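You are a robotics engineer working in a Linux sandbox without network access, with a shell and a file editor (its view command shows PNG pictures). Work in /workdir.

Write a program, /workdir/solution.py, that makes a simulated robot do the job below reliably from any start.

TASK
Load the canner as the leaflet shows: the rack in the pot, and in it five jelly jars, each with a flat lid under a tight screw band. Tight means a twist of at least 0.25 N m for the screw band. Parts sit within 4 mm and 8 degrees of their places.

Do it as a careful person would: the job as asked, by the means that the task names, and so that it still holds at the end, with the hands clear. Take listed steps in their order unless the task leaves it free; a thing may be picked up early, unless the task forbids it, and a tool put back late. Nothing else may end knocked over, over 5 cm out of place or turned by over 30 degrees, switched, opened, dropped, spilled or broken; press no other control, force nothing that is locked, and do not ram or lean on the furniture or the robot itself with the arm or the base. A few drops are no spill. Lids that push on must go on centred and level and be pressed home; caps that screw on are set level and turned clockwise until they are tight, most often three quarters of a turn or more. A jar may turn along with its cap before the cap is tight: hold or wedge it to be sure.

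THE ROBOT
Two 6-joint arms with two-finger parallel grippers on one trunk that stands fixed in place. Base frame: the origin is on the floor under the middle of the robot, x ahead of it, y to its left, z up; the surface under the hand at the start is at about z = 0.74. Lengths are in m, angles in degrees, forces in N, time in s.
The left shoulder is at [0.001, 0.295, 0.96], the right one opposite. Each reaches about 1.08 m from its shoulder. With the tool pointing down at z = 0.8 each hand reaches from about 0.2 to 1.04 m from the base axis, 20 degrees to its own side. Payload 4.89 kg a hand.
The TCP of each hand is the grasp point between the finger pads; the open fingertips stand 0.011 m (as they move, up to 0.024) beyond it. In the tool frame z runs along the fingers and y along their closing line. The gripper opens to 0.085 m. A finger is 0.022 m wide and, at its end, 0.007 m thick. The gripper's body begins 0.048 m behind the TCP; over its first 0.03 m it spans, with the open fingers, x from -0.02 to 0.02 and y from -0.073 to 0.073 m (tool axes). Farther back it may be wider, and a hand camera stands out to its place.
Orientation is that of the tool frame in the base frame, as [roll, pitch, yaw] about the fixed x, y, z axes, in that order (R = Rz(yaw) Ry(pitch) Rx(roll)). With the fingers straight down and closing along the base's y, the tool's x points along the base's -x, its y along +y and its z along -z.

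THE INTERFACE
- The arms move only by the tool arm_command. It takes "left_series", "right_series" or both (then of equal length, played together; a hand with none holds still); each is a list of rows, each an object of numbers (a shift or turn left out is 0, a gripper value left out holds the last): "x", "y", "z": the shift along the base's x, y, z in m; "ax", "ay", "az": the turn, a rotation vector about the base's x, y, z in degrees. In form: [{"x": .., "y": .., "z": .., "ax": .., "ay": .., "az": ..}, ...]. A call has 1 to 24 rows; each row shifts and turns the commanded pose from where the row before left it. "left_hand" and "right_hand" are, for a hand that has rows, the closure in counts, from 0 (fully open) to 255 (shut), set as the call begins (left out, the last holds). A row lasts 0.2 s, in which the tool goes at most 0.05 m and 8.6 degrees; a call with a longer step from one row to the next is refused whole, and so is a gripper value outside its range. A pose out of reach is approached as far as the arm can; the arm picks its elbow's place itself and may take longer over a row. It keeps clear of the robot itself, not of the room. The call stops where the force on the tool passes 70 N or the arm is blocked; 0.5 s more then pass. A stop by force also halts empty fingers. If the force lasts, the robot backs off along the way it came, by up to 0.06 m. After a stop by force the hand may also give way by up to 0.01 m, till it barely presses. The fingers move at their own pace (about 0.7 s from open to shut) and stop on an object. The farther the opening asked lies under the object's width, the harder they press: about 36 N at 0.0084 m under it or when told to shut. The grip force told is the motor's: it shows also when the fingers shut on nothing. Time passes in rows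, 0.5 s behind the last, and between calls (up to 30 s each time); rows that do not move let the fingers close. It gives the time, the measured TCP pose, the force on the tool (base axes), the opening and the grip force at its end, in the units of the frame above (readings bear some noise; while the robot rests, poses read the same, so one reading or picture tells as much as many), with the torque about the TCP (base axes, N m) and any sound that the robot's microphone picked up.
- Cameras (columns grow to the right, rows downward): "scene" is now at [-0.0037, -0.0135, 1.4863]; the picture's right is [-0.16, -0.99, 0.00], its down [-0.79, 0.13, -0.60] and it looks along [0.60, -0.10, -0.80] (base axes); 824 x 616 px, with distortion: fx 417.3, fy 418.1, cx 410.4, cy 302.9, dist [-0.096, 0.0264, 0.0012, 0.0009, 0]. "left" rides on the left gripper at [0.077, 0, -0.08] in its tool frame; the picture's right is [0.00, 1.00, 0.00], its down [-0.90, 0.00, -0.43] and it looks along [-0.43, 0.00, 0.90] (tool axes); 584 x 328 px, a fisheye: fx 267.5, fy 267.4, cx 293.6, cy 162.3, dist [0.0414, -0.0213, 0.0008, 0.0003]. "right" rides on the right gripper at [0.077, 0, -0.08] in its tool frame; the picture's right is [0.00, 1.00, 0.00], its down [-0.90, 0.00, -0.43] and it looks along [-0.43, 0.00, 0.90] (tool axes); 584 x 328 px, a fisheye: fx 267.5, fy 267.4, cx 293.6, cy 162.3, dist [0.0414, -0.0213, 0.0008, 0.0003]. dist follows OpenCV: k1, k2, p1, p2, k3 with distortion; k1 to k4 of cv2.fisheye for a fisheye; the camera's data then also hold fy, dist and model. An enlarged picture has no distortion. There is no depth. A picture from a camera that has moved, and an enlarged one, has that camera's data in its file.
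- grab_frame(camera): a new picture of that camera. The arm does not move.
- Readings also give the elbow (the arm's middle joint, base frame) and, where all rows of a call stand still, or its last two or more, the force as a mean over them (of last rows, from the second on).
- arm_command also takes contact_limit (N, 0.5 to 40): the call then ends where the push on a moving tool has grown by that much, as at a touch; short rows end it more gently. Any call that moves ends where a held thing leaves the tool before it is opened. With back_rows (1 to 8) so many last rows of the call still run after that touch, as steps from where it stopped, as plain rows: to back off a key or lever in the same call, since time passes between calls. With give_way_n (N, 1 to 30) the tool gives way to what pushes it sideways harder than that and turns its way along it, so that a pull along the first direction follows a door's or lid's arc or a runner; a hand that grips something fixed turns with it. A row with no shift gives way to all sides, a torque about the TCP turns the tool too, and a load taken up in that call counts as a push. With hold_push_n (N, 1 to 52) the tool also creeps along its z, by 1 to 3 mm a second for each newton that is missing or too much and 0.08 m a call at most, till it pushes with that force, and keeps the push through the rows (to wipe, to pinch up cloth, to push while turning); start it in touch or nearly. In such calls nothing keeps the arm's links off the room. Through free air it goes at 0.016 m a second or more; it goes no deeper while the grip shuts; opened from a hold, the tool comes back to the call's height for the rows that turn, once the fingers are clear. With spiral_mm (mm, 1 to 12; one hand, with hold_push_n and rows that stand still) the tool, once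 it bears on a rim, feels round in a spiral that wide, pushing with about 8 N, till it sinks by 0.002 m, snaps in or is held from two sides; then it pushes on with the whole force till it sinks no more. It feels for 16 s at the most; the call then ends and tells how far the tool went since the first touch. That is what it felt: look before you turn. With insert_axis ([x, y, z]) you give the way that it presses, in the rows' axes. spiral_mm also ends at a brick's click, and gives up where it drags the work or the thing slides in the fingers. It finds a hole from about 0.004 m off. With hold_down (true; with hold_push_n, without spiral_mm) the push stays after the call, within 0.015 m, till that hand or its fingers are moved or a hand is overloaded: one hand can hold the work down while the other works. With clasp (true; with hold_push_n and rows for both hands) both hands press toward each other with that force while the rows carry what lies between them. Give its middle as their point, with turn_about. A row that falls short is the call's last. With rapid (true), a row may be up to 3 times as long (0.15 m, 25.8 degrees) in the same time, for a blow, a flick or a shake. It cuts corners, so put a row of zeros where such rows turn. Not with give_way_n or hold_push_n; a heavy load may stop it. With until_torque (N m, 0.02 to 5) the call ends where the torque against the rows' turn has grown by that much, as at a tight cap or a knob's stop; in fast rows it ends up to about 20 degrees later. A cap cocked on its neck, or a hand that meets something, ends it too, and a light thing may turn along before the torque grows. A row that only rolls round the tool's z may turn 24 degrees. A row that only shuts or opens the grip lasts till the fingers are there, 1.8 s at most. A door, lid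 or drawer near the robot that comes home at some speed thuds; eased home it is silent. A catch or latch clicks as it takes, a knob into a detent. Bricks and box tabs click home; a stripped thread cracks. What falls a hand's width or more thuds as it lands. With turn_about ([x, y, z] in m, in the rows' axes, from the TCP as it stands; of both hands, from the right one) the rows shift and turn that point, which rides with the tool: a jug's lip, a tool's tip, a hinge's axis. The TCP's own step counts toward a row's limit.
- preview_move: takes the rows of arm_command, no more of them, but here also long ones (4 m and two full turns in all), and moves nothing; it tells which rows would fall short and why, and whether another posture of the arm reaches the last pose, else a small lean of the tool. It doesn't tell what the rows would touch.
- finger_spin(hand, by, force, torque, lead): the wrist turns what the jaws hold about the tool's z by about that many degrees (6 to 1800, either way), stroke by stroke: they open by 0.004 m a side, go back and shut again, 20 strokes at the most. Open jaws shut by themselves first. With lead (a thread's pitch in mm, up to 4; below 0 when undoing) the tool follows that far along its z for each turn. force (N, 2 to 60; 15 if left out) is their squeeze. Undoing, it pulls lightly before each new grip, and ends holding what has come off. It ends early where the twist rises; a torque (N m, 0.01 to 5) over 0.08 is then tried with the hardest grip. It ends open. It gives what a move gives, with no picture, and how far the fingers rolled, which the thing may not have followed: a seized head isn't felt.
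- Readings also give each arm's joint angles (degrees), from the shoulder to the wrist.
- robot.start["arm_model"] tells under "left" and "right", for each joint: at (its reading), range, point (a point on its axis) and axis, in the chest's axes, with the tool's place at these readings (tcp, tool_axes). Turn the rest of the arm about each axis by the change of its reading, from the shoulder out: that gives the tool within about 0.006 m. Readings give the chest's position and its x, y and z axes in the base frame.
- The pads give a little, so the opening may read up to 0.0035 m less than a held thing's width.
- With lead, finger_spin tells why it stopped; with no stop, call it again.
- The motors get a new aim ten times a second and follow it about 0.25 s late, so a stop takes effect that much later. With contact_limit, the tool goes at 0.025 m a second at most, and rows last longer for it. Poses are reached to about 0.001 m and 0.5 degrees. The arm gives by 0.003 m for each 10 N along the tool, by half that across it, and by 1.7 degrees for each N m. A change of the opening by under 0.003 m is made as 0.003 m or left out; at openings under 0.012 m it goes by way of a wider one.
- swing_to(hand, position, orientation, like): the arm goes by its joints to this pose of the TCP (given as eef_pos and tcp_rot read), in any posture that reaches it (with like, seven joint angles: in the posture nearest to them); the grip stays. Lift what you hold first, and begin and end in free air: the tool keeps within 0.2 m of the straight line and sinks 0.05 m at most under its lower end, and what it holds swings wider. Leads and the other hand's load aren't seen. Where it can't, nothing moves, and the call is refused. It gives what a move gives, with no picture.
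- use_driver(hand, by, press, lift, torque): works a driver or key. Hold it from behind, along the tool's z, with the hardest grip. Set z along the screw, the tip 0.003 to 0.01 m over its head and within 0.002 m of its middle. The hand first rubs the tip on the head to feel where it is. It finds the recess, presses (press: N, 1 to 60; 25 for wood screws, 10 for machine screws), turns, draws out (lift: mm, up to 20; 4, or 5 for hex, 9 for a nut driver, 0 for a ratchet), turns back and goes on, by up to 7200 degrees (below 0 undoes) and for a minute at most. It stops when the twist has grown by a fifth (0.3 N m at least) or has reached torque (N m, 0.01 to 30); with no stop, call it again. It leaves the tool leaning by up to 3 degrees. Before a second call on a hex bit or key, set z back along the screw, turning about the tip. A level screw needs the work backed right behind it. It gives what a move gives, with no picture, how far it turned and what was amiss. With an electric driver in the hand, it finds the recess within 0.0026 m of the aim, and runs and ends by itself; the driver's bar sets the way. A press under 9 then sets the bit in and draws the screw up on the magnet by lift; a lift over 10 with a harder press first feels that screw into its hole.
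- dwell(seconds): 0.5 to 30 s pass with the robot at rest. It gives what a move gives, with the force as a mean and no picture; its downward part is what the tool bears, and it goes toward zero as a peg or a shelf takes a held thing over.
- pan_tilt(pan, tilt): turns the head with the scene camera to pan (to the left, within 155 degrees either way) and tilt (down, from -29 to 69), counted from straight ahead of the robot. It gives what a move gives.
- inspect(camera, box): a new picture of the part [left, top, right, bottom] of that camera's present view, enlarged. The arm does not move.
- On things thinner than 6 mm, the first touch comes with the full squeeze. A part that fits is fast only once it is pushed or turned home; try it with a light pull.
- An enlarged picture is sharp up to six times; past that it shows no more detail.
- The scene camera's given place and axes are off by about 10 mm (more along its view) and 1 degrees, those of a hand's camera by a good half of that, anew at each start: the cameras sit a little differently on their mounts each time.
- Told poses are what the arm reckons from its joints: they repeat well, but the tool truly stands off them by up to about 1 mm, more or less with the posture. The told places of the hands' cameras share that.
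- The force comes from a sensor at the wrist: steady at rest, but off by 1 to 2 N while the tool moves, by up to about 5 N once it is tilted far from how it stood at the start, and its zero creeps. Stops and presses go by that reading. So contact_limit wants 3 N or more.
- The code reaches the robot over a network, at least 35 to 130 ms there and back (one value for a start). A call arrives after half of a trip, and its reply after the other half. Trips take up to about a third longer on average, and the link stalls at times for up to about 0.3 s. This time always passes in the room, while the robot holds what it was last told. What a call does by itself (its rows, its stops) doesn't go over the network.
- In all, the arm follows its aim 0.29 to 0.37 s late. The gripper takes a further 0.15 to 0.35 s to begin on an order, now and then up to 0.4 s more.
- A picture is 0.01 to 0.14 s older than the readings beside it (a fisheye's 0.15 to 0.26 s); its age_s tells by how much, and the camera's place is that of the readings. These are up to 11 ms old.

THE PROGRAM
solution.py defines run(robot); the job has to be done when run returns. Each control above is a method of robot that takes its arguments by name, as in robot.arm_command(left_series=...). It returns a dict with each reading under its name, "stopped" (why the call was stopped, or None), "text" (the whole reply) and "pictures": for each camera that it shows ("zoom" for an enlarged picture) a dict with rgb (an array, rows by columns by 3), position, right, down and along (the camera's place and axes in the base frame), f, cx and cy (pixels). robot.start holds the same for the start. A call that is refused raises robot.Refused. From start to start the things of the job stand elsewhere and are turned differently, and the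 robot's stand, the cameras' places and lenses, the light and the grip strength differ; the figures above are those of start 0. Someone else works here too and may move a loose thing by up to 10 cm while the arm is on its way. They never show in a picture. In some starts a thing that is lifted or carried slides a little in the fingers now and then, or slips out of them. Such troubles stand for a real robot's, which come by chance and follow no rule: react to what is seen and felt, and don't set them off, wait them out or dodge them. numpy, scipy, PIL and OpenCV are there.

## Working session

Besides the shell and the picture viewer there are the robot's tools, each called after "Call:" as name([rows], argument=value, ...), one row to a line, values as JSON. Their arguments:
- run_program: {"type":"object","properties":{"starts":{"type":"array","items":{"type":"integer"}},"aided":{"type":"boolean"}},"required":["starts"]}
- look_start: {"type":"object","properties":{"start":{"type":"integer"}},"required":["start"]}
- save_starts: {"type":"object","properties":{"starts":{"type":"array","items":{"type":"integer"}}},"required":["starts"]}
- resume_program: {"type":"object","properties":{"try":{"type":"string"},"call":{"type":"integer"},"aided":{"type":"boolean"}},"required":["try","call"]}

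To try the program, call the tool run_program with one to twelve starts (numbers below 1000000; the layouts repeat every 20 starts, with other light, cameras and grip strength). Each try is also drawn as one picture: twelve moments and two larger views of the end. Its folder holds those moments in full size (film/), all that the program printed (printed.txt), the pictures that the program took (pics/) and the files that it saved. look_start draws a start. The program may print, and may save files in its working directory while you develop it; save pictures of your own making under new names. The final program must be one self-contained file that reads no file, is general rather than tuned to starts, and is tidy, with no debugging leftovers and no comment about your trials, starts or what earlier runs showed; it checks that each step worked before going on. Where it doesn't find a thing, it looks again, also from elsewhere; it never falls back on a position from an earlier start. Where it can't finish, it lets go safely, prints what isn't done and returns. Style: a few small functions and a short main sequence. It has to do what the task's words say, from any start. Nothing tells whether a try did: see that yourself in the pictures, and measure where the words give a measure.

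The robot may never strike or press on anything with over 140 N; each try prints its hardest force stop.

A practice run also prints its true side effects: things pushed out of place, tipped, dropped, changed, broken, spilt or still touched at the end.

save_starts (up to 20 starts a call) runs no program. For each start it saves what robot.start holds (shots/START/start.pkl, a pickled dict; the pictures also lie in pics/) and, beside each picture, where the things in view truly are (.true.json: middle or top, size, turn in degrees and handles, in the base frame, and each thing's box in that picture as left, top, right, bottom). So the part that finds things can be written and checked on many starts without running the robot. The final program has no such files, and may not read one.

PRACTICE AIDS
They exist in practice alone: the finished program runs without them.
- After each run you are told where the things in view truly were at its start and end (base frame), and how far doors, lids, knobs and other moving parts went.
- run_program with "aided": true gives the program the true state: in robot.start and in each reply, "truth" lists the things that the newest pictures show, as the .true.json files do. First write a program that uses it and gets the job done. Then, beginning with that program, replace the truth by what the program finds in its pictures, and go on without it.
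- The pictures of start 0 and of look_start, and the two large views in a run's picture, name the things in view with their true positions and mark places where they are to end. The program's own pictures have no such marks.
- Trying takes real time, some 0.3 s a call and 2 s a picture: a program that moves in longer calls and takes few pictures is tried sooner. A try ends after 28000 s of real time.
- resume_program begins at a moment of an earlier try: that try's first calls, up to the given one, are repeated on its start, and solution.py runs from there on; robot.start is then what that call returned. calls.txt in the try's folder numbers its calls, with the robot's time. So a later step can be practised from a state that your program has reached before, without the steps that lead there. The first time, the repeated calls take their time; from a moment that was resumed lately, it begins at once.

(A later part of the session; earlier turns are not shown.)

View /tmp/m0.jpg

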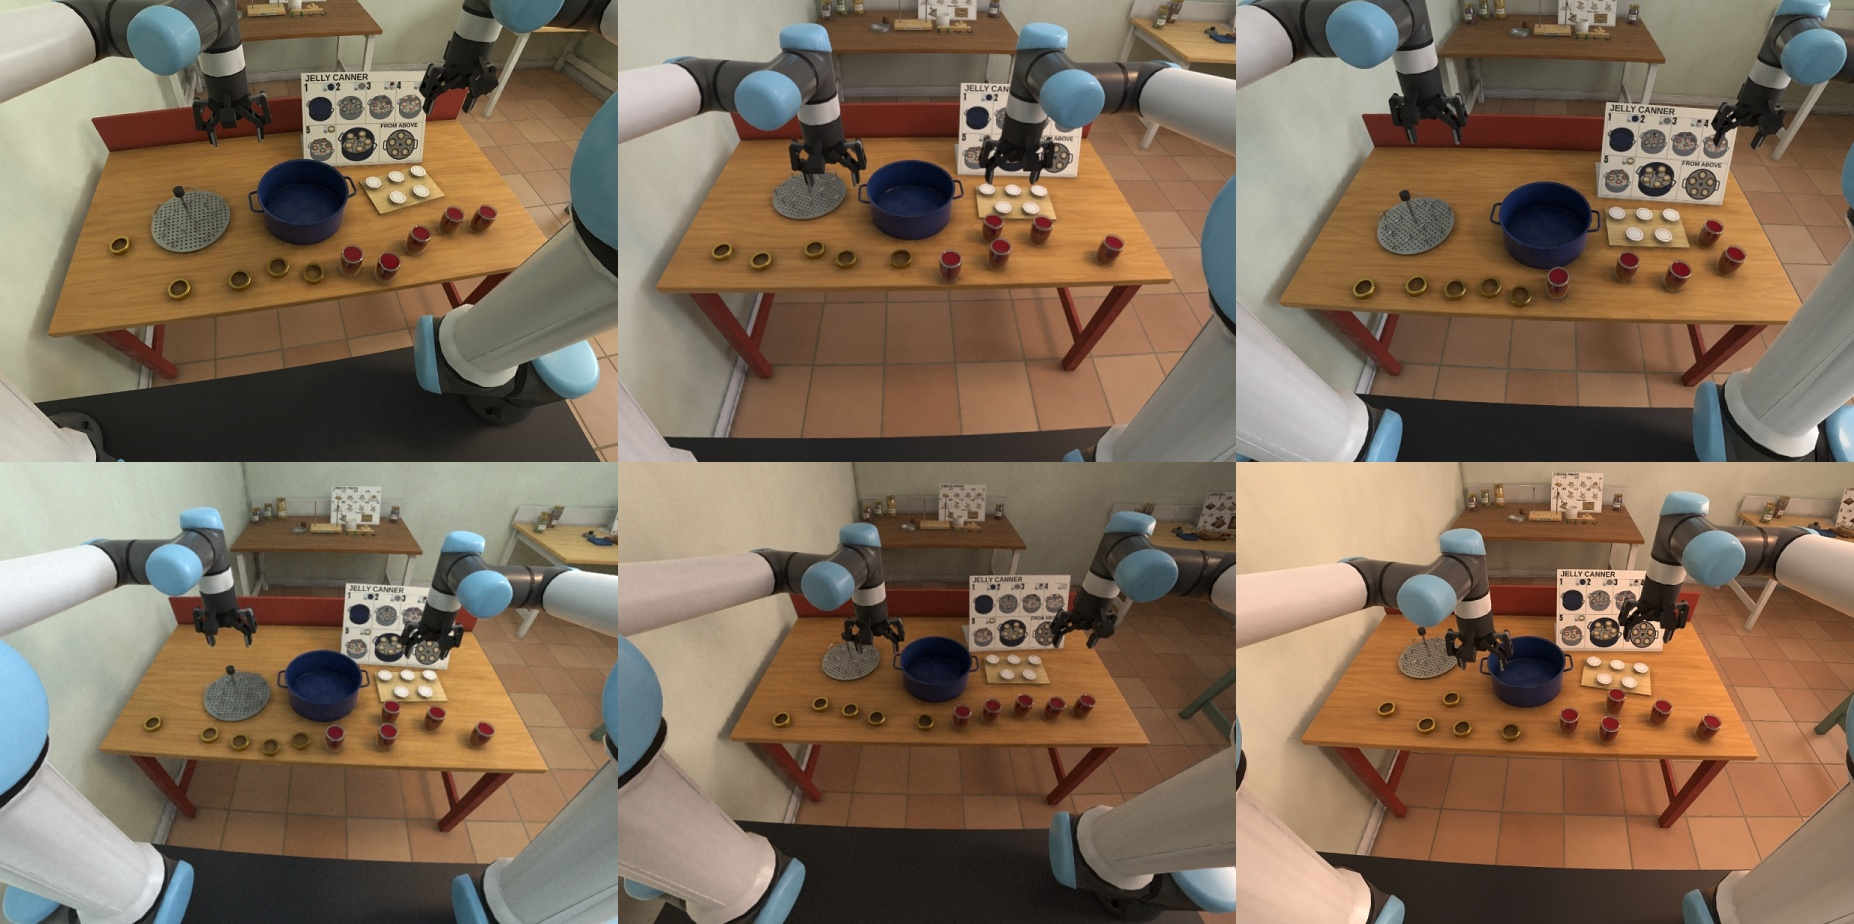

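View /tmp/m1.jpg

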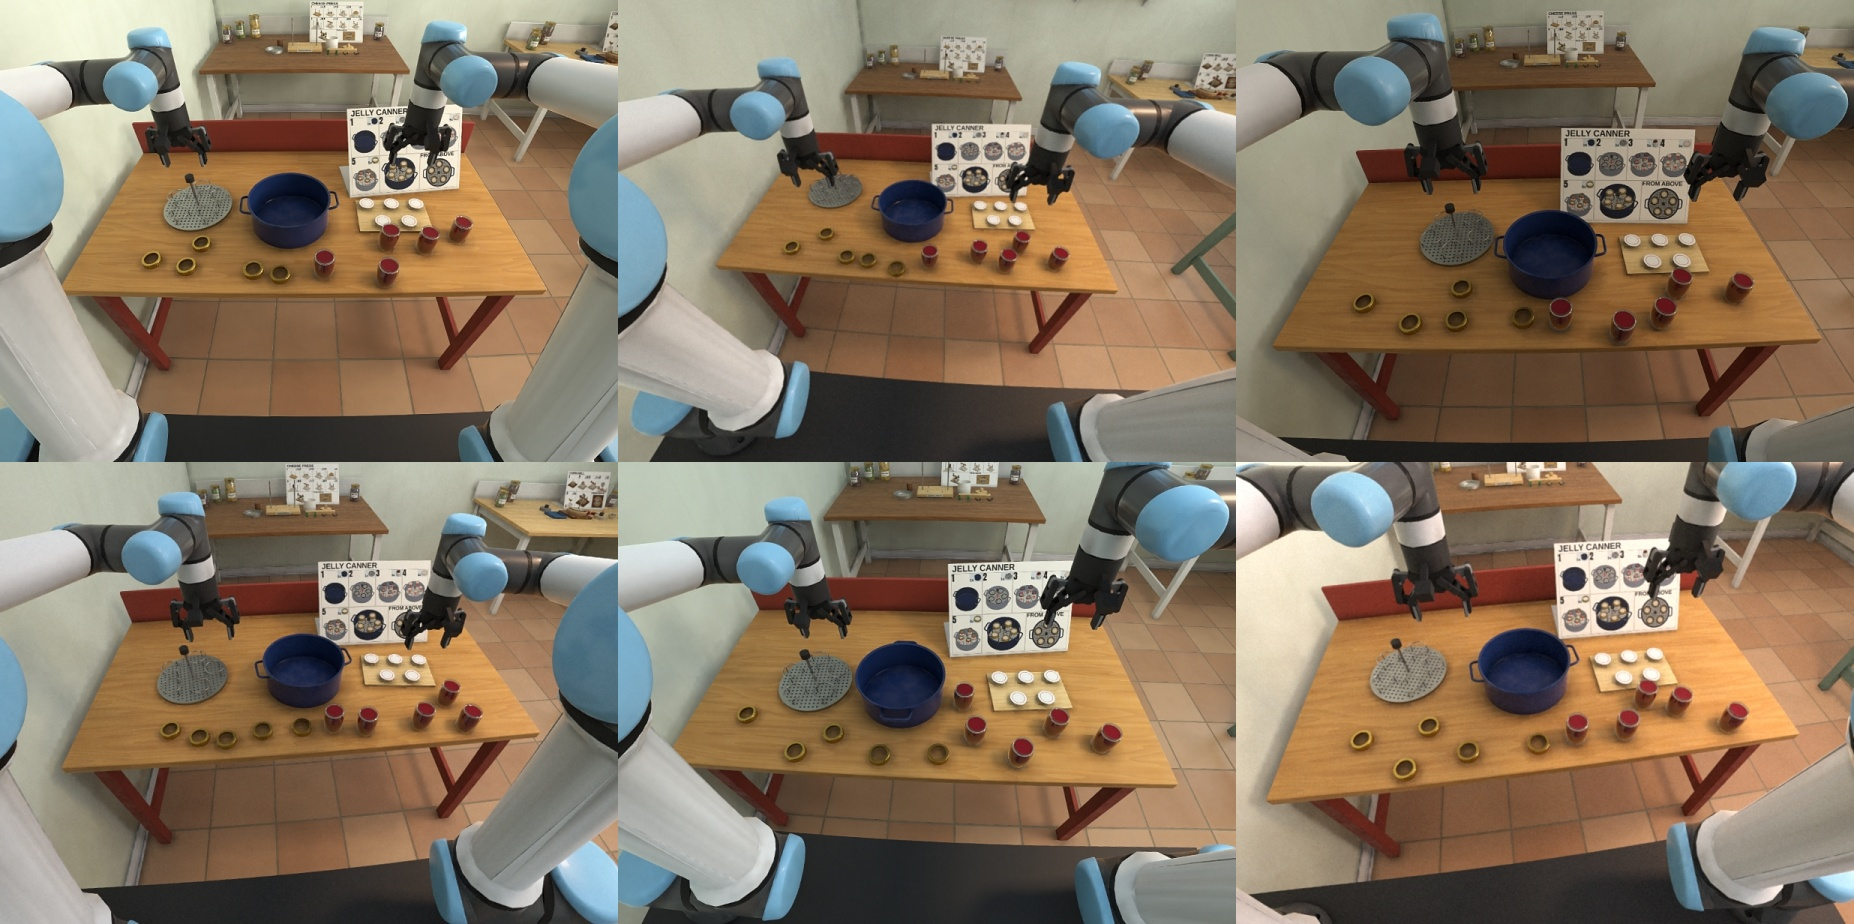

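View /tmp/m2.jpg

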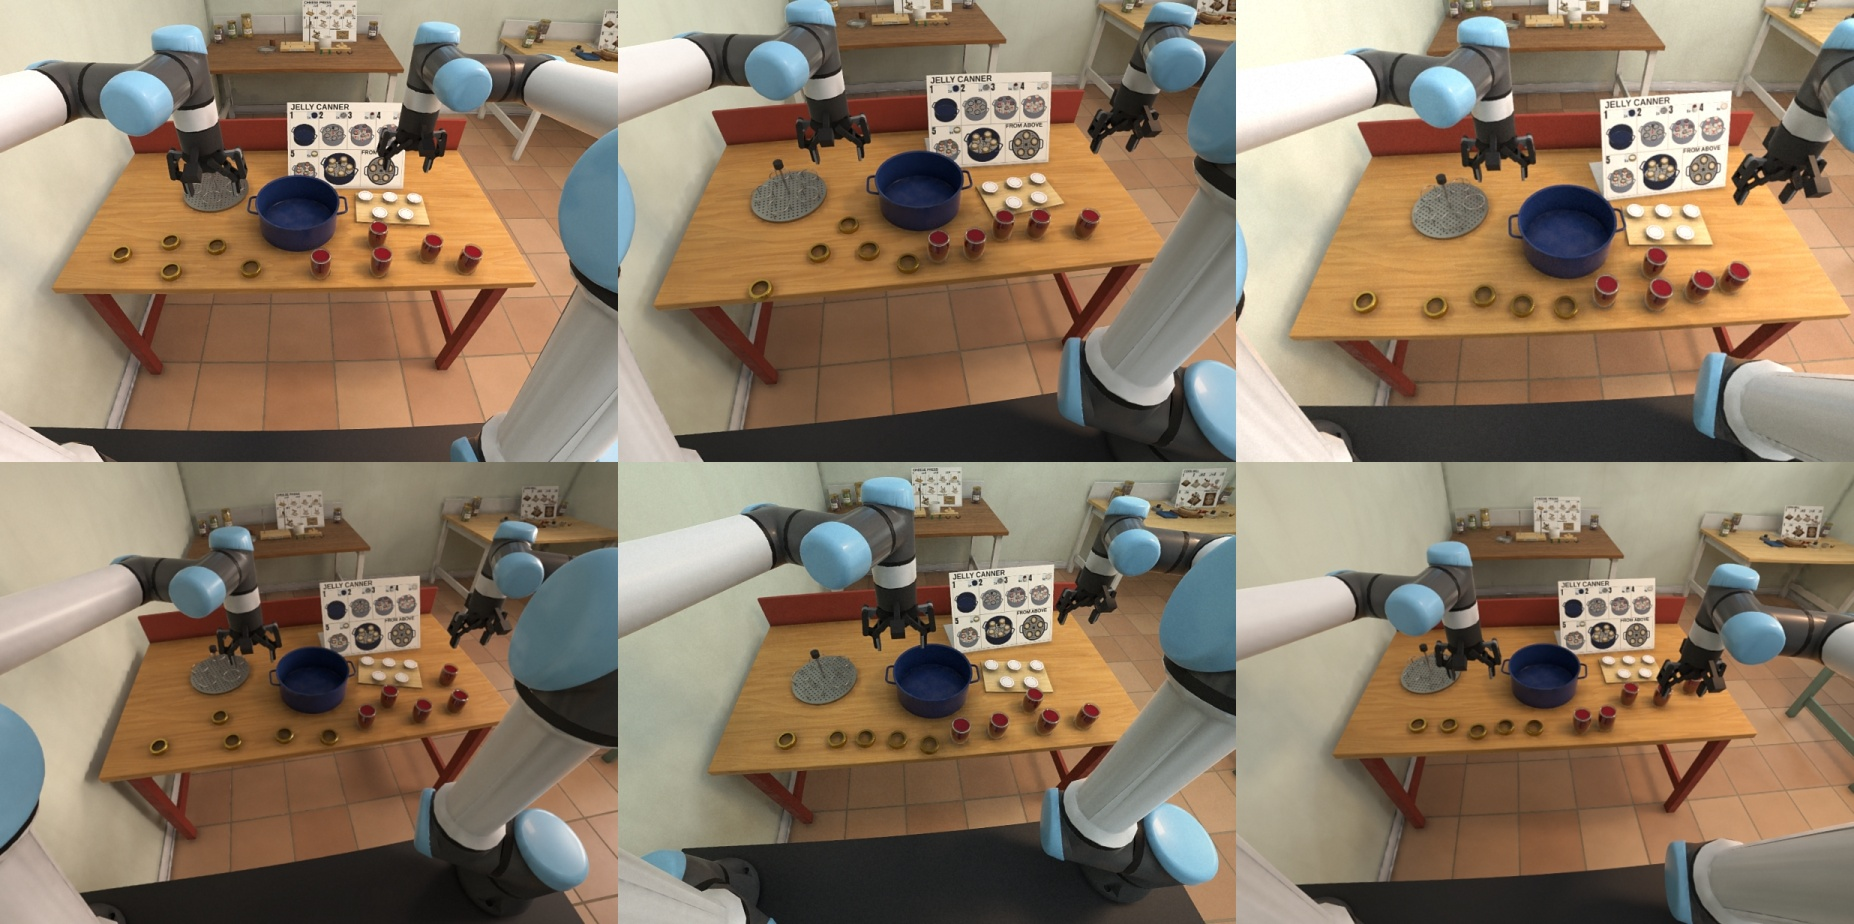

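```bash
cd /workdir; cat > solution.py <<'E'
import pickle,time
import numpy as np
def show(n,r,t0):
    print('==',n,round(time.time()-t0,2),list(r.get('pictures',{}).keys()),[k for k in r if k not in ('pictures',)])
    print(r['text'])
def run(robot):
    t=time.time();r=robot.inspect(camera='scene', box=[230,60,400,200]);show('insp',r,t)
    t=time.time();r=robot.arm_command(left_series=[{'az':-22.5}]*4);show('turn',r,t)
    t=time.time();r=robot.inspect(camera='scene', box=[230,60,400,200]);show('insp',r,t)
    t=time.time();r=robot.arm_command(left_series=[{'az':22.5}]*4,left_hand=80);show('turn',r,t)
    t=time.time();r=robot.inspect(camera='scene', box=[230,60,400,200]);show('insp',r,t)
    t=time.time();r=robot.grab_frame(camera='left');show('grab',r,t)
    t=time.time();r=robot.inspect(camera='left', box=[200,100,400,300]);show('insp',r,t)
    print({k:v for k,v in r['pictures']['zoom'].items() if k!='rgb'}, r['pictures']['zoom']['rgb'].shape)
    t=time.time();r=robot.preview_move(left_series=[{'x':0.4,'y':0.3,'z':-0.2},{'x':0.02},{'x':0.02}]);show('prev',r,t)
    t=time.time();r=robot.dwell(seconds=0.5);show('dwell',r,t)
    for c in [0,20,40,60,80,100,130,160,200,255]:
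        r=robot.arm_command(right_series=[{}],right_hand=c);print(c,r['right_width'],r['right_gripper_force'],r['clock'])
E
```

```text
(no output)
```

Call:
run_program(starts=[0])

```text
start 0: the program ran to its end; ended at 18 s after 19 calls; force stops 0; side effects: none; picture: runs/003_start0/film.png
truly, at the start (base frame, m): canner pot middle [0.617, -0.112, 0.79], turned -86.0 degrees; jar rack middle [0.636, 0.226, 0.81], turned -86.0 degrees; jelly jar middle [0.404, -0.206, 0.779], turned -89.0 degrees; flat lid middle [0.689, -0.354, 0.763], turned -80.0 degrees; jelly jar middle [0.369, -0.292, 0.779], turned 113.0 degrees; flat lid middle [0.704, -0.437, 0.763], turned -80.0 degrees; jelly jar middle [0.438, -0.403, 0.779], turned -143.0 degrees; flat lid middle [0.72, -0.521, 0.763], turned -80.0 degrees; jelly jar middle [0.488, -0.526, 0.779], turned 44.0 degrees; flat lid middle [0.614, -0.41, 0.763], turned -80.0 degrees; jelly jar middle [0.479, -0.627, 0.779], turned -16.0 degrees; flat lid middle [0.629, -0.495, 0.763], turned -80.0 degrees; screw band middle [0.399, -0.106, 0.748], turned -105.0 degrees; screw band middle [0.431, -0.016, 0.748], turned -91.0 degrees; screw band middle [0.409, 0.086, 0.748], turned 26.0 degrees; screw band middle [0.57, 0.426, 0.748], turned 94.0 degrees
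truly, at the end (base frame, m): canner pot middle [0.617, -0.112, 0.79], turned -86.0 degrees; jar rack middle [0.636, 0.226, 0.81], turned -86.0 degrees; jelly jar middle [0.404, -0.206, 0.779], turned -89.0 degrees; flat lid middle [0.689, -0.354, 0.763], turned -80.0 degrees; jelly jar middle [0.369, -0.292, 0.779], turned 113.0 degrees; flat lid middle [0.704, -0.437, 0.763], turned -80.0 degrees; jelly jar middle [0.438, -0.403, 0.779], turned -143.0 degrees; flat lid middle [0.72, -0.521, 0.763], turned -80.0 degrees; jelly jar middle [0.488, -0.526, 0.779], turned 44.0 degrees; flat lid middle [0.614, -0.41, 0.763], turned -80.0 degrees; jelly jar middle [0.479, -0.627, 0.779], turned -16.0 degrees; flat lid middle [0.629, -0.495, 0.763], turned -80.0 degrees; screw band middle [0.399, -0.106, 0.748], turned -105.0 degrees; screw band middle [0.431, -0.016, 0.748], turned -91.0 degrees; screw band middle [0.409, 0.086, 0.748], turned 26.0 degrees; screw band middle [0.57, 0.426, 0.748], turned 94.0 degrees
3851]
left joints allow a turn about the tool's z of: [200.0, -150.0]
chest position: [0.0, -0.0, 0.9598]
chest axes: [[1.0, 0.0, 0.0], [0.0, 1.0, 0.0], [0.0, 0.0, 1.0]]
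head pan, tilt: [-9.3, 52.9]
== insp 1.62 ['zoom'] ['stopped', 'text', '4.04 times; it has an f, cx and cy of its own']
4.04 times; it has an f, cx and cy of its own
== grab 1.72 ['left'] ['stopped', 'text', 'taken']
taken
== insp 1.46 ['zoom'] ['stopped', 'text', '2.56 times; it has an f, cx and cy of its own']
2.56 times; it has an f, cx and cy of its own
{'position': array([0.4826, 0.0342, 1.153 ]), 'right': array([-2.4e-03,  1.0e+00, -4.0e-04]), 'down': array([0.9027, 0.0023, 0.4302]), 'along': array([ 4.302e-01,  7.000e-04, -9.027e-01]), 'f': 683.8, 'cx': 271.4, 'cy': 174.5, 'age_s': 0.237} (584, 584, 3)
== prev 0.64 [] ['stopped', 'text', 'left hand would fall short']
left hand would fall short: row 2, 3 (row 2: joint 3 at its end (1 is at the shoulder); short by 0.011 m and 0.0 degrees; no clear posture reaches the last pose from here; it does with the tool turned by [0.0, -30.0, 0.0] degrees about the base axes)
== dwell 2.61 [] ['stopped', 'text', 'clock', 'left_eef_pos', 'left_tcp_rot', 'left_force', 'left_mean force', 'left_wrist_torque', 'left_width', 'left_gripper_force', 'left_joint angles', 'left_elbow', 'right_eef_pos', 'right_tcp_rot', 'right_force', 'right_mean force', 'right_wrist_torque', 'right_width', 'right_gripper_force', 'right_joint angles', 'right_elbow', 'chest position', 'chest axes', 'head pan, tilt']
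clock: 5.1
left_eef_pos: [0.5592, 0.0345, 1.074]
left_tcp_rot: [179.9, 0.0, -180.0]
left_force: [0.1, 0.5, 0.6]
left_mean force: [0.09, 0.35, 0.39]
left_wrist_torque: [-0.06, 0.01, 0.01]
left_width: 0.0585
left_gripper_force: 0.1
left_joint angles: [25.4, 17.4, 0.0, 79.8, 97.2, 90.1, 25.5]
left_elbow: [0.1719, 0.3589, 1.3651]
right_eef_pos: [0.549, -0.4177, 1.1136]
right_tcp_rot: [-180.0, 0.0, -180.0]
right_force: [0.0, 0.0, -0.2]
right_mean force: [-0.02, 0.0, -0.01]
right_wrist_torque: [-0.01, 0.01, 0.0]
right_width: 0.0852
right_gripper_force: 0.2
right_joint angles: [-15.7, -2.8, 0.0, 97.0, 94.2, 90.0, -15.7]
right_elbow: [0.0418, -0.4078, 1.3851]
chest position: [0.0, -0.0, 0.9598]
chest axes: [[1.0, 0.0, 0.0], [0.0, 1.0, 0.0], [0.0, 0.0, 1.0]]
head pan, tilt: [-9.3, 52.9]
0 0.0852 0.1 6.0
20 0.0783 0.1 7.1
40 0.0723 0.0 8.4
60 0.0651 0.0 9.5
80 0.0585 0.0 10.8
100 0.0525 0.0 12.1
130 0.0423 0.0 13.4
160 0.0324 0.0 14.7
200 0.0183 0.1 16.2
255 0.0 27.0 17.7
```

```bash
cd /workdir; head -60 runs/003_start0/printed.txt | cut -c1-700; cat runs/003_start0/calls.txt | cut -c1-200; ls runs/003_start0/pics; python3 -c "
import cv2,numpy as np,glob
f=sorted(glob.glob('runs/003_start0/pics/*zoom.png'))
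ims=[cv2.resize(cv2.imread(x),(600,500)) for x in f[:3]]
im=np.hstack(ims); im=(255*(im/255.)**0.6).astype('uint8')
cv2.imwrite('/tmp/g.jpg',im)"
```

```text
== insp 2.38 ['zoom'] ['stopped', 'text', '4.04 times; it has an f, cx and cy of its own']
4.04 times; it has an f, cx and cy of its own
== turn 4.75 [] ['stopped', 'text', 'clock', 'left_eef_pos', 'left_tcp_rot', 'left_force', 'left_wrist_torque', 'left_width', 'left_gripper_force', 'left_joint angles', 'left_elbow', 'right_eef_pos', 'right_tcp_rot', 'right_force', 'right_wrist_torque', 'right_width', 'right_gripper_force', 'right_joint angles', 'right_elbow', "left joints allow a turn about the tool's z of", 'chest position', 'chest axes', 'head pan, tilt']
clock: 1.6
left_eef_pos: [0.5594, 0.0345, 1.074]
left_tcp_rot: [-179.9, 0.0, 89.9]
left_force: [-0.6, 0.1, 0.7]
left_wrist_torque: [-0.02, -0.09, 0.0]
left_width: 0.0852
left_gripper_force: 0.1
left_joint angles: [25.4, 17.5, 0.0, 79.7, 97.1, 89.9, -64.8]
left_elbow: [0.1719, 0.3589, 1.3651]
right_eef_pos: [0.549, -0.4177, 1.1136]
right_tcp_rot: [-180.0, 0.0, -180.0]
right_force: [0.2, 0.1, 0.1]
right_wrist_torque: [-0.02, 0.03, 0.0]
right_width: 0.0852
right_gripper_force: 0.0
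right_joint angles: [-15.7, -2.8, 0.0, 97.0, 94.2, 90.0, -15.7]
right_elbow: [0.0418, -0.4078, 1.3851]
left joints allow a turn about the tool's z of: [110.0, -240.0]
chest position: [0.0, -0.0, 0.9598]
chest axes: [[1.0, 0.0, 0.0], [0.0, 1.0, 0.0], [0.0, 0.0, 1.0]]
head pan, tilt: [-9.3, 52.9]
== insp 1.75 ['zoom'] ['stopped', 'text', '4.04 times; it has an f, cx and cy of its own']
4.04 times; it has an f, cx and cy of its own
== turn 4.17 [] ['stopped', 'text', 'clock', 'left_eef_pos', 'left_tcp_rot', 'left_force', 'left_wrist_torque', 'left_width', 'left_gripper_force', 'left_joint angles', 'left_elbow', 'right_eef_pos', 'right_tcp_rot', 'right_force', 'right_wrist_torque', 'right_width', 'right_gripper_force', 'right_joint angles', 'right_elbow', "left joints allow a turn about the tool's z of", 'chest position', 'chest axes', 'head pan, tilt']
clock: 3.4
left_eef_pos: [0.5592, 0.0345, 1.074]
left_tcp_rot: [179.9, 0.0, -180.0]
left_force: [-0.1, 0.4, 0.8]
left_wrist_torque: [-0.05, -0.02, 0.0]
left_width: 0.0585
left_gripper_force: 0.0
left_joint angles: [25.4, 17.4, 0.0, 79.8, 97.2, 90.1, 25.5]
left_elbow: [0.1719, 0.3589, 1.3651]
right_eef_pos: [0.549, -0.4177, 1.1136]
right_tcp_rot: [-180.0, 0.0, -180.0]
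right_force: [0.0, 0.1, 0.0]
right_wrist_torque: [-0.01, -0.01, 0.0]
right_width: 0.0852
right_gripper_force: 0.1
right_joint angles: [-15.7, -2.8, 0.0, 97.0, 94.2, 90.0, -15.7]
right_elbow: [0.0418, -0.4078, 1.3851]
left joints allow a turn about the tool's z of: [200.0, -150.0]
chest position: [0.0, -0.0, 0.9598]
chest axes: [[1.0, 0.0, 0.0], [0.0, 1.0, 0.0], [0.0, 0.0, 1.0]]
head pan, tilt: [-9.3, 52.9]
== insp 1.62 ['zoom'] ['stopped', 'text', '4.04 times; it has an f, cx and cy of its own']
4.04 times; it has an f, cx and cy of its own
== grab 1.72 ['left'] ['stopped', 'text', 'taken']
taken
== insp 1.46 ['zoom'] ['stopped', 'text', '2.56 times; it has an f, cx and cy of its own']
2.56 times; it has an f, cx and cy of its own
{'position': array([0.4826, 0.0342, 1.153 ]), 'right': array([-2.4e-03,  1.0e+00, -4.0e-04]), 'down': array([0.9027, 0.0023, 0.4302]), 'along': array([ 4.302e-01,  7.000e-04, -9.027e-01]), 'f': 683.8, 'cx': 271.4, 'cy': 174.5, 'age_s': 0.237} (584, 584, 3)
== prev 0.64 [] ['stopped', 'text', 'left hand would fall short']
left hand would fall short: row 2, 3 (row 2: joint 3 at its end (1 is at the shoulder); short by 0.011 m and 0.0 degrees; no clear posture reaches the last pose from here; it does with the tool turned by [0.0, -30.0, 0.0] degrees about the base axes)
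== dwell 2.61 [] ['stopped', 'text', 'clock', 'left_eef_pos', 'left_tcp_rot', 'left_force', 'left_mean force', 'left_wrist_torque', 'left_width', 'left_gripper_force', 'left_joint angles', 'left_elbow', 'right_eef_pos', 'right_tcp_rot', 'right_force', 'right_mean force', 'right_wrist_torque', 'right_width', 'right_gripper_force', 'right_joint angles', 'right_elbow', 'chest position', 'chest axes', 'head pan, tilt']
clock: 5.1
left_eef_pos: [0.5592, 0.0345, 1.074]
1 0.1 s inspect
2 1.6 s arm_command
3 1.8 s inspect
4 3.4 s arm_command
5 3.5 s inspect
6 3.6 s grab_frame
7 3.8 s inspect
8 3.9 s preview_move
9 5.1 s dwell
10 6.0 s arm_command
11 7.1 s arm_command
12 8.4 s arm_command
13 9.5 s arm_command
14 10.8 s arm_command
15 12.1 s arm_command
16 13.4 s arm_command
17 14.7 s arm_command
18 16.2 s arm_command
19 17.7 s arm_command
000_left.json
000_left.png
000_right.json
000_right.png
000_scene.json
000_scene.png
001_zoom.json
001_zoom.png
003_zoom.json
003_zoom.png
005_zoom.json
005_zoom.png
006_left.json
006_left.png
007_zoom.json
007_zoom.png
```

View /tmp/g.jpg

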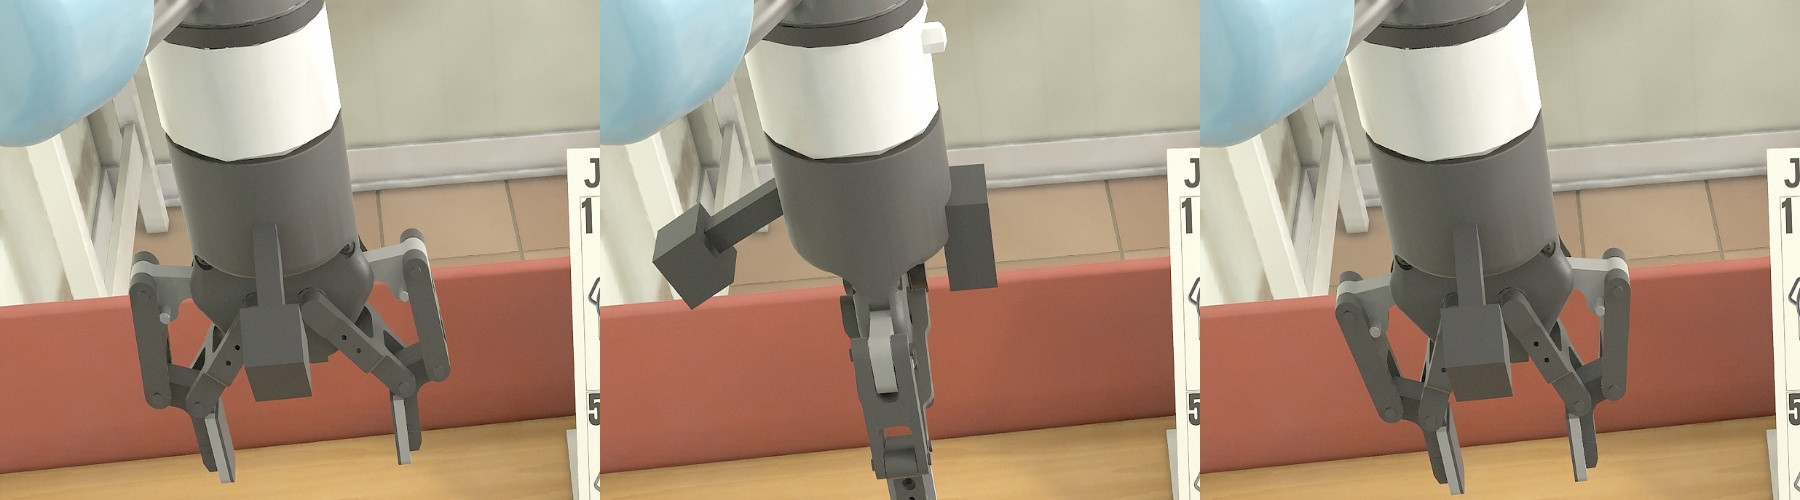

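```bash
mkdir -p /workdir/dev; cd /workdir/dev; cat > lib0.py <<'E'
import pickle,time,math
import numpy as np
from scipy.spatial.transform import Rotation as Rot
R0=np.diag([-1.,1,-1])
def tool_rot(psi,tilt=0):
    return Rot.from_euler('ZY',[psi,-tilt],degrees=True).as_matrix()@R0
class Arm:
    def __init__(s,robot,side):
        s.robot,s.side=robot,side
        s.last=robot.start
        R=s.R; j=s.last[side+'_joint angles']
        az=-j[0] if side=='left' else j[0]
        guess=az+(j[6] if side=='left' else -j[6])
        psi=math.degrees(math.atan2(-R[0,1],R[1,1]))
        s.psi=guess+(psi-guess+180)%360-180
        s.tilt=0
    def g(s,k): return s.last.get(s.side+'_'+k)
    @property
    def p(s): return np.array(s.g('eef_pos'))
    @property
    def R(s): return Rot.from_euler('xyz',s.g('tcp_rot'),degrees=True).as_matrix()
    def cmd(s,rows,grip=None,tag='',**kw):
        a={s.side+'_series':rows}
        if grip is not None: a[s.side+'_hand']=int(grip)
        s.last=s.robot.arm_command(**a,**kw)
        s.log(tag or 'cmd')
        return s.last
    def log(s,tag):
        r=s.last
        std=('stopped','text','clock','pictures','truth','chest position','chest axes','head pan, tilt')
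        ex={k:v for k,v in r.items() if k not in std and not k.startswith(('left_','right_','left joints','right joints'))}
        print('%6.1f'%r['clock'],s.side[0],tag,s.g('eef_pos'),s.g('tcp_rot'),'F',s.g('mean force') or s.g('force'),'T',s.g('wrist_torque'),'w',s.g('width'),s.g('gripper_force'),r['stopped'] or '',ex or '')
    def go(s,p=None,psi=None,tilt=None,step=0.048,grip=None,tag='go',**kw):
        p=s.p if p is None else np.array(p,float)
        psi=s.psi if psi is None else psi
        tilt=s.tilt if tilt is None else tilt
        d=p-s.p
        n=max(1,math.ceil(np.linalg.norm(d)/step),math.ceil(math.hypot(psi-s.psi,tilt-s.tilt)/7.8))
        rows=[];Rp=s.R
        for i in range(1,n+1):
            Rn=tool_rot(s.psi+(psi-s.psi)*i/n,s.tilt+(tilt-s.tilt)*i/n)
            v=Rot.from_matrix(Rn@Rp.T).as_rotvec(degrees=True);Rp=Rn
            rows.append(dict(zip(('x','y','z','ax','ay','az'),map(float,[*(d/n),*v]))))
        s.psi,s.tilt=psi,tilt
        for k in range(0,n,24):
            s.cmd(rows[k:k+24],grip=grip,tag=tag,**kw)
        return s.last
    def grip(s,c): return s.cmd([{}],grip=c,tag='grip%d'%c)
def counts(w): return int(np.clip(round((0.0852-w)/0.000333),0,255))
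SHOTS=[]
def shot(arm,tag,box=None,cam=None):
    r=arm.robot.grab_frame(camera=cam or arm.side) if box is None else arm.robot.inspect(camera=cam or arm.side,box=box)
    pic=list(r['pictures'].values())[0]
    SHOTS.append(dict(tag=tag,side=arm.side,cam=cam or arm.side,p=arm.p,R=arm.R,w=arm.g('width'),pic=pic,truth=r.get('truth')))
    pickle.dump(SHOTS[-1],open('shot_%03d_%s.pkl'%(len(SHOTS),tag),'wb'))
    return r
def things(r,name): return [t for t in r['truth'] if t['name']==name]
def show(r,near=None,rad=0.15):
    for t in r['truth']:
        if near is None or np.hypot(*(np.array(t['centre'][:2])-near[:2]))<rad:
            print('     ',t['name'],t['centre'],t['yaw'],t['tilt'],t['foot_top_z'],{k:v for k,v in t.items() if k not in('name','centre','yaw','tilt','foot_top_z','size')} or '')
E
cat > e1.py <<'E'
def view(a,c,h,psi,tilt=0,lean=25.5):
    R=tool_rot(psi,tilt)
    along=R@np.array([-0.43,0,0.903])
    return np.array(c)-along*h-R@np.array([0.077,0,-0.08])
def run(robot):
    L,Rr=Arm(robot,'left'),Arm(robot,'right')
    st=robot.start
    rack=np.array(things(st,'jar rack')[0]['centre']);pot=np.array(things(st,'canner pot')[0]['centre'])
    lids=np.array([t['centre'] for t in things(st,'flat lid')])
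    c=[*rack[:2],0.77]
    for psi,h in [(0,0.3),(-100,0.3),(90,0.3),(0,0.4)]:
        L.go(view(L,c,h,psi),psi); shot(L,'rack'); shot(L,'rackz',[130,0,456,326])
    b=things(st,'screw band')[2]['centre']
    L.go(view(L,b,0.2,0),0); shot(L,'band'); shot(L,'bandz',[220,90,370,240])
    L.go(L.p+[0,0.2,0.1])
    c=lids.mean(0)
    for psi,h in [(0,0.3),(-90,0.3),(90,0.3),(0,0.4)]:
        Rr.go(view(Rr,c,h,psi),psi); shot(Rr,'lids'); shot(Rr,'lidsz',[130,0,456,326])
    Rr.go(view(Rr,[*pot[:2],0.84],0.3,0),0); shot(Rr,'pot'); shot(Rr,'potz',[100,0,486,326])
    b=things(st,'jelly jar')[2]['centre']
    Rr.go(view(Rr,[*b[:2],0.81],0.18,0),0); shot(Rr,'jar'); shot(Rr,'jarz',[220,90,370,240])
    Rr.go([b[0]+0.16,b[1],0.87],180,-20); shot(Rr,'jars');shot(Rr,'jarsz',[140,0,440,300])
E
cat lib0.py e1.py > ../solution.py
```

```text
(no output)
```

Call:
run_program(starts=[0,3,14], aided=true)

```text
start 0: the program ran to its end; ended at 46 s after 38 calls; force stops 0; side effects: none; picture: runs/004_start0/film.png
truly, at the start (base frame, m): canner pot middle [0.617, -0.112, 0.79], turned -86.0 degrees; jar rack middle [0.636, 0.226, 0.81], turned -86.0 degrees; jelly jar middle [0.404, -0.206, 0.779], turned -89.0 degrees; flat lid middle [0.689, -0.354, 0.763], turned -80.0 degrees; jelly jar middle [0.369, -0.292, 0.779], turned 113.0 degrees; flat lid middle [0.704, -0.437, 0.763], turned -80.0 degrees; jelly jar middle [0.438, -0.403, 0.779], turned -143.0 degrees; flat lid middle [0.72, -0.521, 0.763], turned -80.0 degrees; jelly jar middle [0.488, -0.526, 0.779], turned 44.0 degrees; flat lid middle [0.614, -0.41, 0.763], turned -80.0 degrees; jelly jar middle [0.479, -0.627, 0.779], turned -16.0 degrees; flat lid middle [0.629, -0.495,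 0.763], turned -80.0 degrees; screw band middle [0.399, -0.106, 0.748], turned -105.0 degrees; screw band middle [0.431, -0.016, 0.748], turned -91.0 degrees; screw band middle [0.409, 0.086, 0.748], turned 26.0 degrees; screw band middle [0.57, 0.426, 0.748], turned 94.0 degrees
truly, at the end (base frame, m): canner pot middle [0.617, -0.112, 0.79], turned -86.0 degrees; jar rack middle [0.636, 0.226, 0.81], turned -86.0 degrees; jelly jar middle [0.404, -0.206, 0.779], turned -89.0 degrees; flat lid middle [0.689, -0.354, 0.763], turned -80.0 degrees; jelly jar middle [0.369, -0.292, 0.779], turned 113.0 degrees; flat lid middle [0.704, -0.437, 0.763], turned -80.0 degrees; jelly jar middle [0.438, -0.403, 0.779], turned -143.0 degrees; flat lid middle [0.72, -0.521, 0.763], turned -80.0 degrees; jelly jar middle [0.488, -0.526, 0.779], turned 44.0 degrees; flat lid middle [0.614, -0.41, 0.763], turned -80.0 degrees; jelly jar middle [0.479, -0.627, 0.779], turned -16.0 degrees; flat lid middle [0.629, -0.495, 0.763], turned -80.0 degrees; screw band middle [0.399, -0.106, 0.748], turned -105.0 degrees; screw band middle [0.431, -0.016, 0.748], turned -91.0 degrees; screw band middle [0.409, 0.086, 0.748], turned 26.0 degrees; screw band middle [0.57, 0.426, 0.748], turned 94.0 degrees
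   1.7 l go [0.5839, 0.2268, 0.9604] [-179.8, -0.1, -180.0] F [-0.7, -0.3, 0.9] T [0.04, -0.12, 0.01] w 0.0852 0.1  
   5.3 l go [0.645, 0.2767, 0.9605] [-179.9, 0.1, 80.0] F [0.0, -0.1, 0.3] T [0.02, 0.0, 0.01] w 0.0852 0.2  
  11.1 l go [0.6356, 0.1785, 0.961] [179.7, 0.2, -97.5] F [0.1, 0.4, 0.3] T [-0.05, 0.03, 0.0] w 0.0852 0.0  
  12.0 l go [0.635, 0.1749, 0.9611] [179.7, 0.1, -89.7] F [-0.3, 0.8, 0.3] T [-0.11, -0.04, 0.01] w 0.0852 0.1  
  15.4 l go [0.5414, 0.2265, 1.0508] [-179.8, 0.0, 179.7] F [0.3, -0.4, 0.0] T [0.06, 0.04, 0.01] w 0.0852 0.0  
  17.6 l go [0.3994, 0.0862, 0.8489] [179.5, 0.0, 179.9] F [-0.2, 0.7, 0.8] T [-0.08, -0.04, 0.03] w 0.0852 0.1  
  19.8 l go [0.3994, 0.2856, 0.9484] [-179.6, -0.2, 179.9] F [-0.1, 0.1, 0.2] T [0.01, -0.02, 0.01] w 0.0852 0.0  
  21.3 r go [0.6188, -0.4434, 0.9538] [179.9, -0.2, 180.0] F [0.1, 0.3, 0.2] T [-0.04, 0.04, 0.01] w 0.0852 0.0  
  24.7 r go [0.6719, -0.3918, 0.9539] [-179.8, 0.2, 90.1] F [0.0, -0.2, -0.1] T [0.03, 0.01, 0.01] w 0.0852 0.1  
  30.4 r go [0.672, -0.4949, 0.9538] [179.8, 0.1, -90.1] F [0.0, -0.1, -0.3] T [0.01, -0.01, 0.01] w 0.0852 0.1  
  33.9 r go [0.5757, -0.4436, 1.0442] [-179.7, 0.0, -180.0] F [0.4, -0.3, -0.4] T [0.04, 0.05, 0.01] w 0.0852 0.0  
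  37.1 r go [0.5655, -0.1123, 1.0304] [179.8, 0.0, -179.8] F [-0.1, 0.1, -0.4] T [-0.03, -0.02, 0.0] w 0.0852 0.0  
  40.5 r go [0.4377, -0.4011, 0.8933] [180.0, -0.1, 179.7] F [0.1, -0.3, -0.5] T [0.05, 0.02, 0.01] w 0.0852 0.1  
  46.1 r go [0.5841, -0.4016, 0.8712] [-180.0, -18.3, -17.0] F [-0.6, -0.2, -0.5] T [0.06, -0.08, 0.03] w 0.0852 0.1  {'right hand out of reach, approached as far as the arm can': 'row 23 (row 23: joint 6 at its end (1 is at the shoulder); short by 0.006 m and 7.0 degrees)'}

start 3: the program ran to its end; ended at 44 s after 38 calls; force stops 0; side effects: none; picture: runs/004_start3/film.png
truly, at the start (base frame, m): canner pot middle [0.7, 0.007, 0.79], turned -87.0 degrees; jar rack middle [0.679, 0.312, 0.81], turned 3.0 degrees; jelly jar middle [0.49, -0.033, 0.779], turned 154.0 degrees; flat lid middle [0.789, -0.223, 0.763], turned -86.0 degrees; jelly jar middle [0.596, -0.211, 0.779], turned -96.0 degrees; flat lid middle [0.794, -0.307, 0.763], turned -86.0 degrees; jelly jar middle [0.502, -0.188, 0.779], turned 81.0 degrees; flat lid middle [0.8, -0.392, 0.763], turned -86.0 degrees; jelly jar middle [0.522, -0.483, 0.779], turned -55.0 degrees; flat lid middle [0.708, -0.27, 0.763], turned -86.0 degrees; jelly jar middle [0.578, -0.349, 0.779], turned -69.0 degrees; flat lid middle [0.713, -0.356, 0.763], turned -86.0 degrees; screw band middle [0.498, 0.07, 0.748], turned -83.0 degrees; screw band middle [0.47, 0.159, 0.748], turned -110.0 degrees; screw band middle [0.482, 0.257, 0.748], turned -83.0 degrees; screw band middle [0.503, 0.36, 0.748], turned -99.0 degrees
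truly, at the end (base frame, m): canner pot middle [0.7, 0.007, 0.79], turned -87.0 degrees; jar rack middle [0.679, 0.312, 0.81], turned 3.0 degrees; jelly jar middle [0.49, -0.033, 0.779], turned 154.0 degrees; flat lid middle [0.789, -0.223, 0.763], turned -86.0 degrees; jelly jar middle [0.596, -0.211, 0.779], turned -96.0 degrees; flat lid middle [0.794, -0.307, 0.763], turned -86.0 degrees; jelly jar middle [0.502, -0.188, 0.779], turned 81.0 degrees; flat lid middle [0.8, -0.392, 0.763], turned -86.0 degrees; jelly jar middle [0.522, -0.483, 0.779], turned -55.0 degrees; flat lid middle [0.708, -0.27, 0.763], turned -86.0 degrees; jelly jar middle [0.578, -0.349, 0.779], turned -69.0 degrees; flat lid middle [0.713, -0.356, 0.763], turned -86.0 degrees; screw band middle [0.498, 0.07, 0.748], turned -83.0 degrees; screw band middle [0.47, 0.159, 0.748], turned -110.0 degrees; screw band middle [0.482, 0.257, 0.748], turned -83.0 degrees; screw band middle [0.503, 0.36, 0.748], turned -99.0 degrees
   1.4 l go [0.6265, 0.3118, 0.9606] [-179.9, -0.2, 180.0] F [-0.1, -0.5, 0.5] T [0.07, -0.02, 0.02] w 0.0851 0.0  
   4.8 l go [0.6879, 0.3638, 0.9608] [-180.0, 0.4, 80.0] F [-0.4, 0.0, 0.0] T [-0.01, -0.05, 0.02] w 0.0851 0.1  
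  10.4 l go [0.6781, 0.2625, 0.9613] [179.7, -0.2, -97.5] F [-0.2, 0.2, 0.0] T [-0.05, -0.02, 0.02] w 0.0851 0.0  
  11.2 l go [0.6779, 0.2588, 0.9614] [179.8, -0.2, -90.1] F [0.6, 0.4, 0.1] T [-0.05, 0.09, 0.01] w 0.0851 0.1  
  14.4 l go [0.584, 0.3118, 1.0509] [-179.8, 0.1, -179.9] F [-0.1, -0.4, -0.3] T [0.09, 0.01, 0.01] w 0.0851 0.1  
  16.2 l go [0.4732, 0.2565, 0.8484] [179.9, -0.1, 180.0] F [0.3, 0.0, 0.0] T [-0.01, 0.05, 0.03] w 0.0851 0.1  
  18.0 l go [0.4726, 0.4562, 0.9485] [-179.8, 0.0, 180.0] F [0.1, -0.9, 0.2] T [0.13, 0.02, 0.0] w 0.0851 0.2  
  19.3 r go [0.709, -0.3097, 0.9548] [179.9, -0.2, -180.0] F [0.0, -0.1, 0.7] T [0.02, 0.0, 0.01] w 0.0851 0.0  
  22.6 r go [0.7605, -0.258, 0.9524] [-179.8, 0.3, 90.1] F [-1.2, -0.3, 0.0] T [0.04, -0.16, -0.01] w 0.0851 0.0  
  28.2 r go [0.7605, -0.3606, 0.9547] [179.8, 0.1, -90.2] F [-0.1, 0.3, 0.1] T [-0.05, -0.02, -0.01] w 0.0851 0.0  
  31.4 r go [0.6659, -0.3103, 1.0452] [-179.8, -0.2, -179.9] F [-0.3, 0.1, 0.3] T [-0.01, -0.05, 0.01] w 0.0851 0.0  
  34.5 r go [0.6472, 0.0055, 1.0315] [179.9, 0.2, -179.8] F [0.1, -0.3, 0.2] T [0.04, 0.01, -0.01] w 0.0851 0.0  
  37.4 r go [0.5024, -0.1857, 0.8919] [180.0, -0.3, 179.7] F [-0.3, -0.5, 0.1] T [0.06, -0.05, 0.01] w 0.0851 0.0  
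  43.8 r go [0.6623, -0.1893, 0.8703] [180.0, -20.0, 0.1] F [0.2, -1.4, -0.7] T [0.15, -0.01, 0.09] w 0.0851 0.1

start 14: the program ran to its end; ended at 43 s after 38 calls; force stops 0; side effects: none; picture: runs/004_start14/film.png
truly, at the start (base frame, m): canner pot middle [0.593, -0.073, 0.79], turned -88.0 degrees; jar rack middle [0.733, 0.272, 0.81], turned -37.0 degrees; jelly jar middle [0.409, -0.153, 0.779], turned -87.0 degrees; flat lid middle [0.684, -0.288, 0.763], turned -93.0 degrees; jelly jar middle [0.393, -0.278, 0.779], turned -154.0 degrees; flat lid middle [0.68, -0.373, 0.763], turned -93.0 degrees; jelly jar middle [0.429, -0.483, 0.779], turned 83.0 degrees; flat lid middle [0.676, -0.458, 0.763], turned -93.0 degrees; jelly jar middle [0.409, -0.385, 0.779], turned -43.0 degrees; flat lid middle [0.598, -0.326, 0.763], turned -93.0 degrees; jelly jar middle [0.484, -0.29, 0.779], turned 99.0 degrees; flat lid middle [0.594, -0.412, 0.763], turned -93.0 degrees; screw band middle [0.387, -0.057, 0.748], turned -109.0 degrees; screw band middle [0.396, 0.047, 0.748], turned -61.0 degrees; screw band middle [0.427, 0.143, 0.748], turned -87.0 degrees; screw band middle [0.399, 0.259, 0.748], turned 153.0 degrees
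truly, at the end (base frame, m): canner pot middle [0.593, -0.073, 0.79], turned -88.0 degrees; jar rack middle [0.733, 0.272, 0.81], turned -37.0 degrees; jelly jar middle [0.409, -0.153, 0.779], turned -87.0 degrees; flat lid middle [0.684, -0.288, 0.763], turned -93.0 degrees; jelly jar middle [0.393, -0.278, 0.779], turned -154.0 degrees; flat lid middle [0.68, -0.373, 0.763], turned -93.0 degrees; jelly jar middle [0.429, -0.483, 0.779], turned 83.0 degrees; flat lid middle [0.676, -0.458, 0.763], turned -93.0 degrees; jelly jar middle [0.409, -0.385, 0.779], turned -43.0 degrees; flat lid middle [0.598, -0.326, 0.763], turned -93.0 degrees; jelly jar middle [0.484, -0.29, 0.779], turned 99.0 degrees; flat lid middle [0.594, -0.412, 0.763], turned -93.0 degrees; screw band middle [0.387, -0.057, 0.748], turned -109.0 degrees; screw band middle [0.396, 0.047, 0.748], turned -61.0 degrees; screw band middle [0.427, 0.143, 0.748], turned -87.0 degrees; screw band middle [0.399, 0.259, 0.748], turned 153.0 degrees
   1.9 l go [0.681, 0.2725, 0.9613] [-179.9, 0.0, -179.9] F [-0.6, -0.3, -0.5] T [0.05, -0.09, 0.0] w 0.0853 0.0  
   5.4 l go [0.7422, 0.3223, 0.961] [-179.9, 0.2, 79.9] F [-0.8, -0.6, -0.1] T [0.07, -0.12, -0.01] w 0.0853 0.1  
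  11.0 l go [0.7318, 0.224, 0.9609] [179.7, -0.2, -97.7] F [-0.5, -0.5, -0.4] T [0.06, -0.06, 0.0] w 0.0853 0.0  
  11.9 l go [0.7317, 0.2198, 0.9611] [179.7, -0.2, -90.1] F [0.1, 0.3, -0.5] T [-0.05, 0.01, 0.0] w 0.0853 0.2  
  15.1 l go [0.6384, 0.2729, 1.051] [-179.8, 0.1, 180.0] F [-0.4, -0.6, -0.4] T [0.11, -0.07, -0.01] w 0.0853 0.1  
  17.3 l go [0.4169, 0.1428, 0.8487] [179.8, 0.2, -179.8] F [-0.1, -0.7, 0.1] T [0.11, 0.0, 0.01] w 0.0853 0.1  
  19.1 l go [0.4176, 0.3428, 0.9482] [-179.6, -0.2, 179.7] F [-0.9, -0.5, -0.8] T [0.05, -0.13, 0.0] w 0.0853 0.1  
  21.0 r go [0.5942, -0.3713, 0.9535] [-180.0, -0.1, -179.9] F [0.0, -0.4, 0.3] T [0.07, 0.0, 0.01] w 0.0853 0.1  
  24.2 r go [0.6466, -0.3204, 0.9536] [-179.9, 0.2, 89.9] F [0.2, -0.3, -0.1] T [0.02, 0.02, -0.01] w 0.0853 0.0  
  29.8 r go [0.6469, -0.4235, 0.9536] [179.7, -0.1, -90.1] F [-0.5, -0.6, 0.0] T [0.06, -0.07, 0.0] w 0.0853 0.0  
  33.0 r go [0.5508, -0.3716, 1.0448] [-179.7, 0.2, -179.9] F [0.2, -0.9, 0.3] T [0.12, -0.01, 0.0] w 0.0853 0.0  
  35.4 r go [0.5406, -0.0725, 1.0305] [179.9, -0.3, -179.8] F [-1.0, -0.9, -0.1] T [0.13, -0.16, 0.01] w 0.0853 0.0  
  38.2 r go [0.4281, -0.4835, 0.8923] [179.5, 0.3, 179.7] F [-0.5, -0.3, -0.2] T [0.02, -0.09, -0.01] w 0.0853 0.1  
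  43.2 r go [0.567, -0.4821, 0.8743] [-179.6, -17.4, -26.5] F [1.1, -0.2, 0.4] T [0.02, 0.13, -0.05] w 0.0853 0.0  {'right hand out of reach, approached as far as the arm can': 'row 21 (row 21: joint 6 at its end (1 is at the shoulder); short by 0.003 m and 4.0 degrees)'}
```

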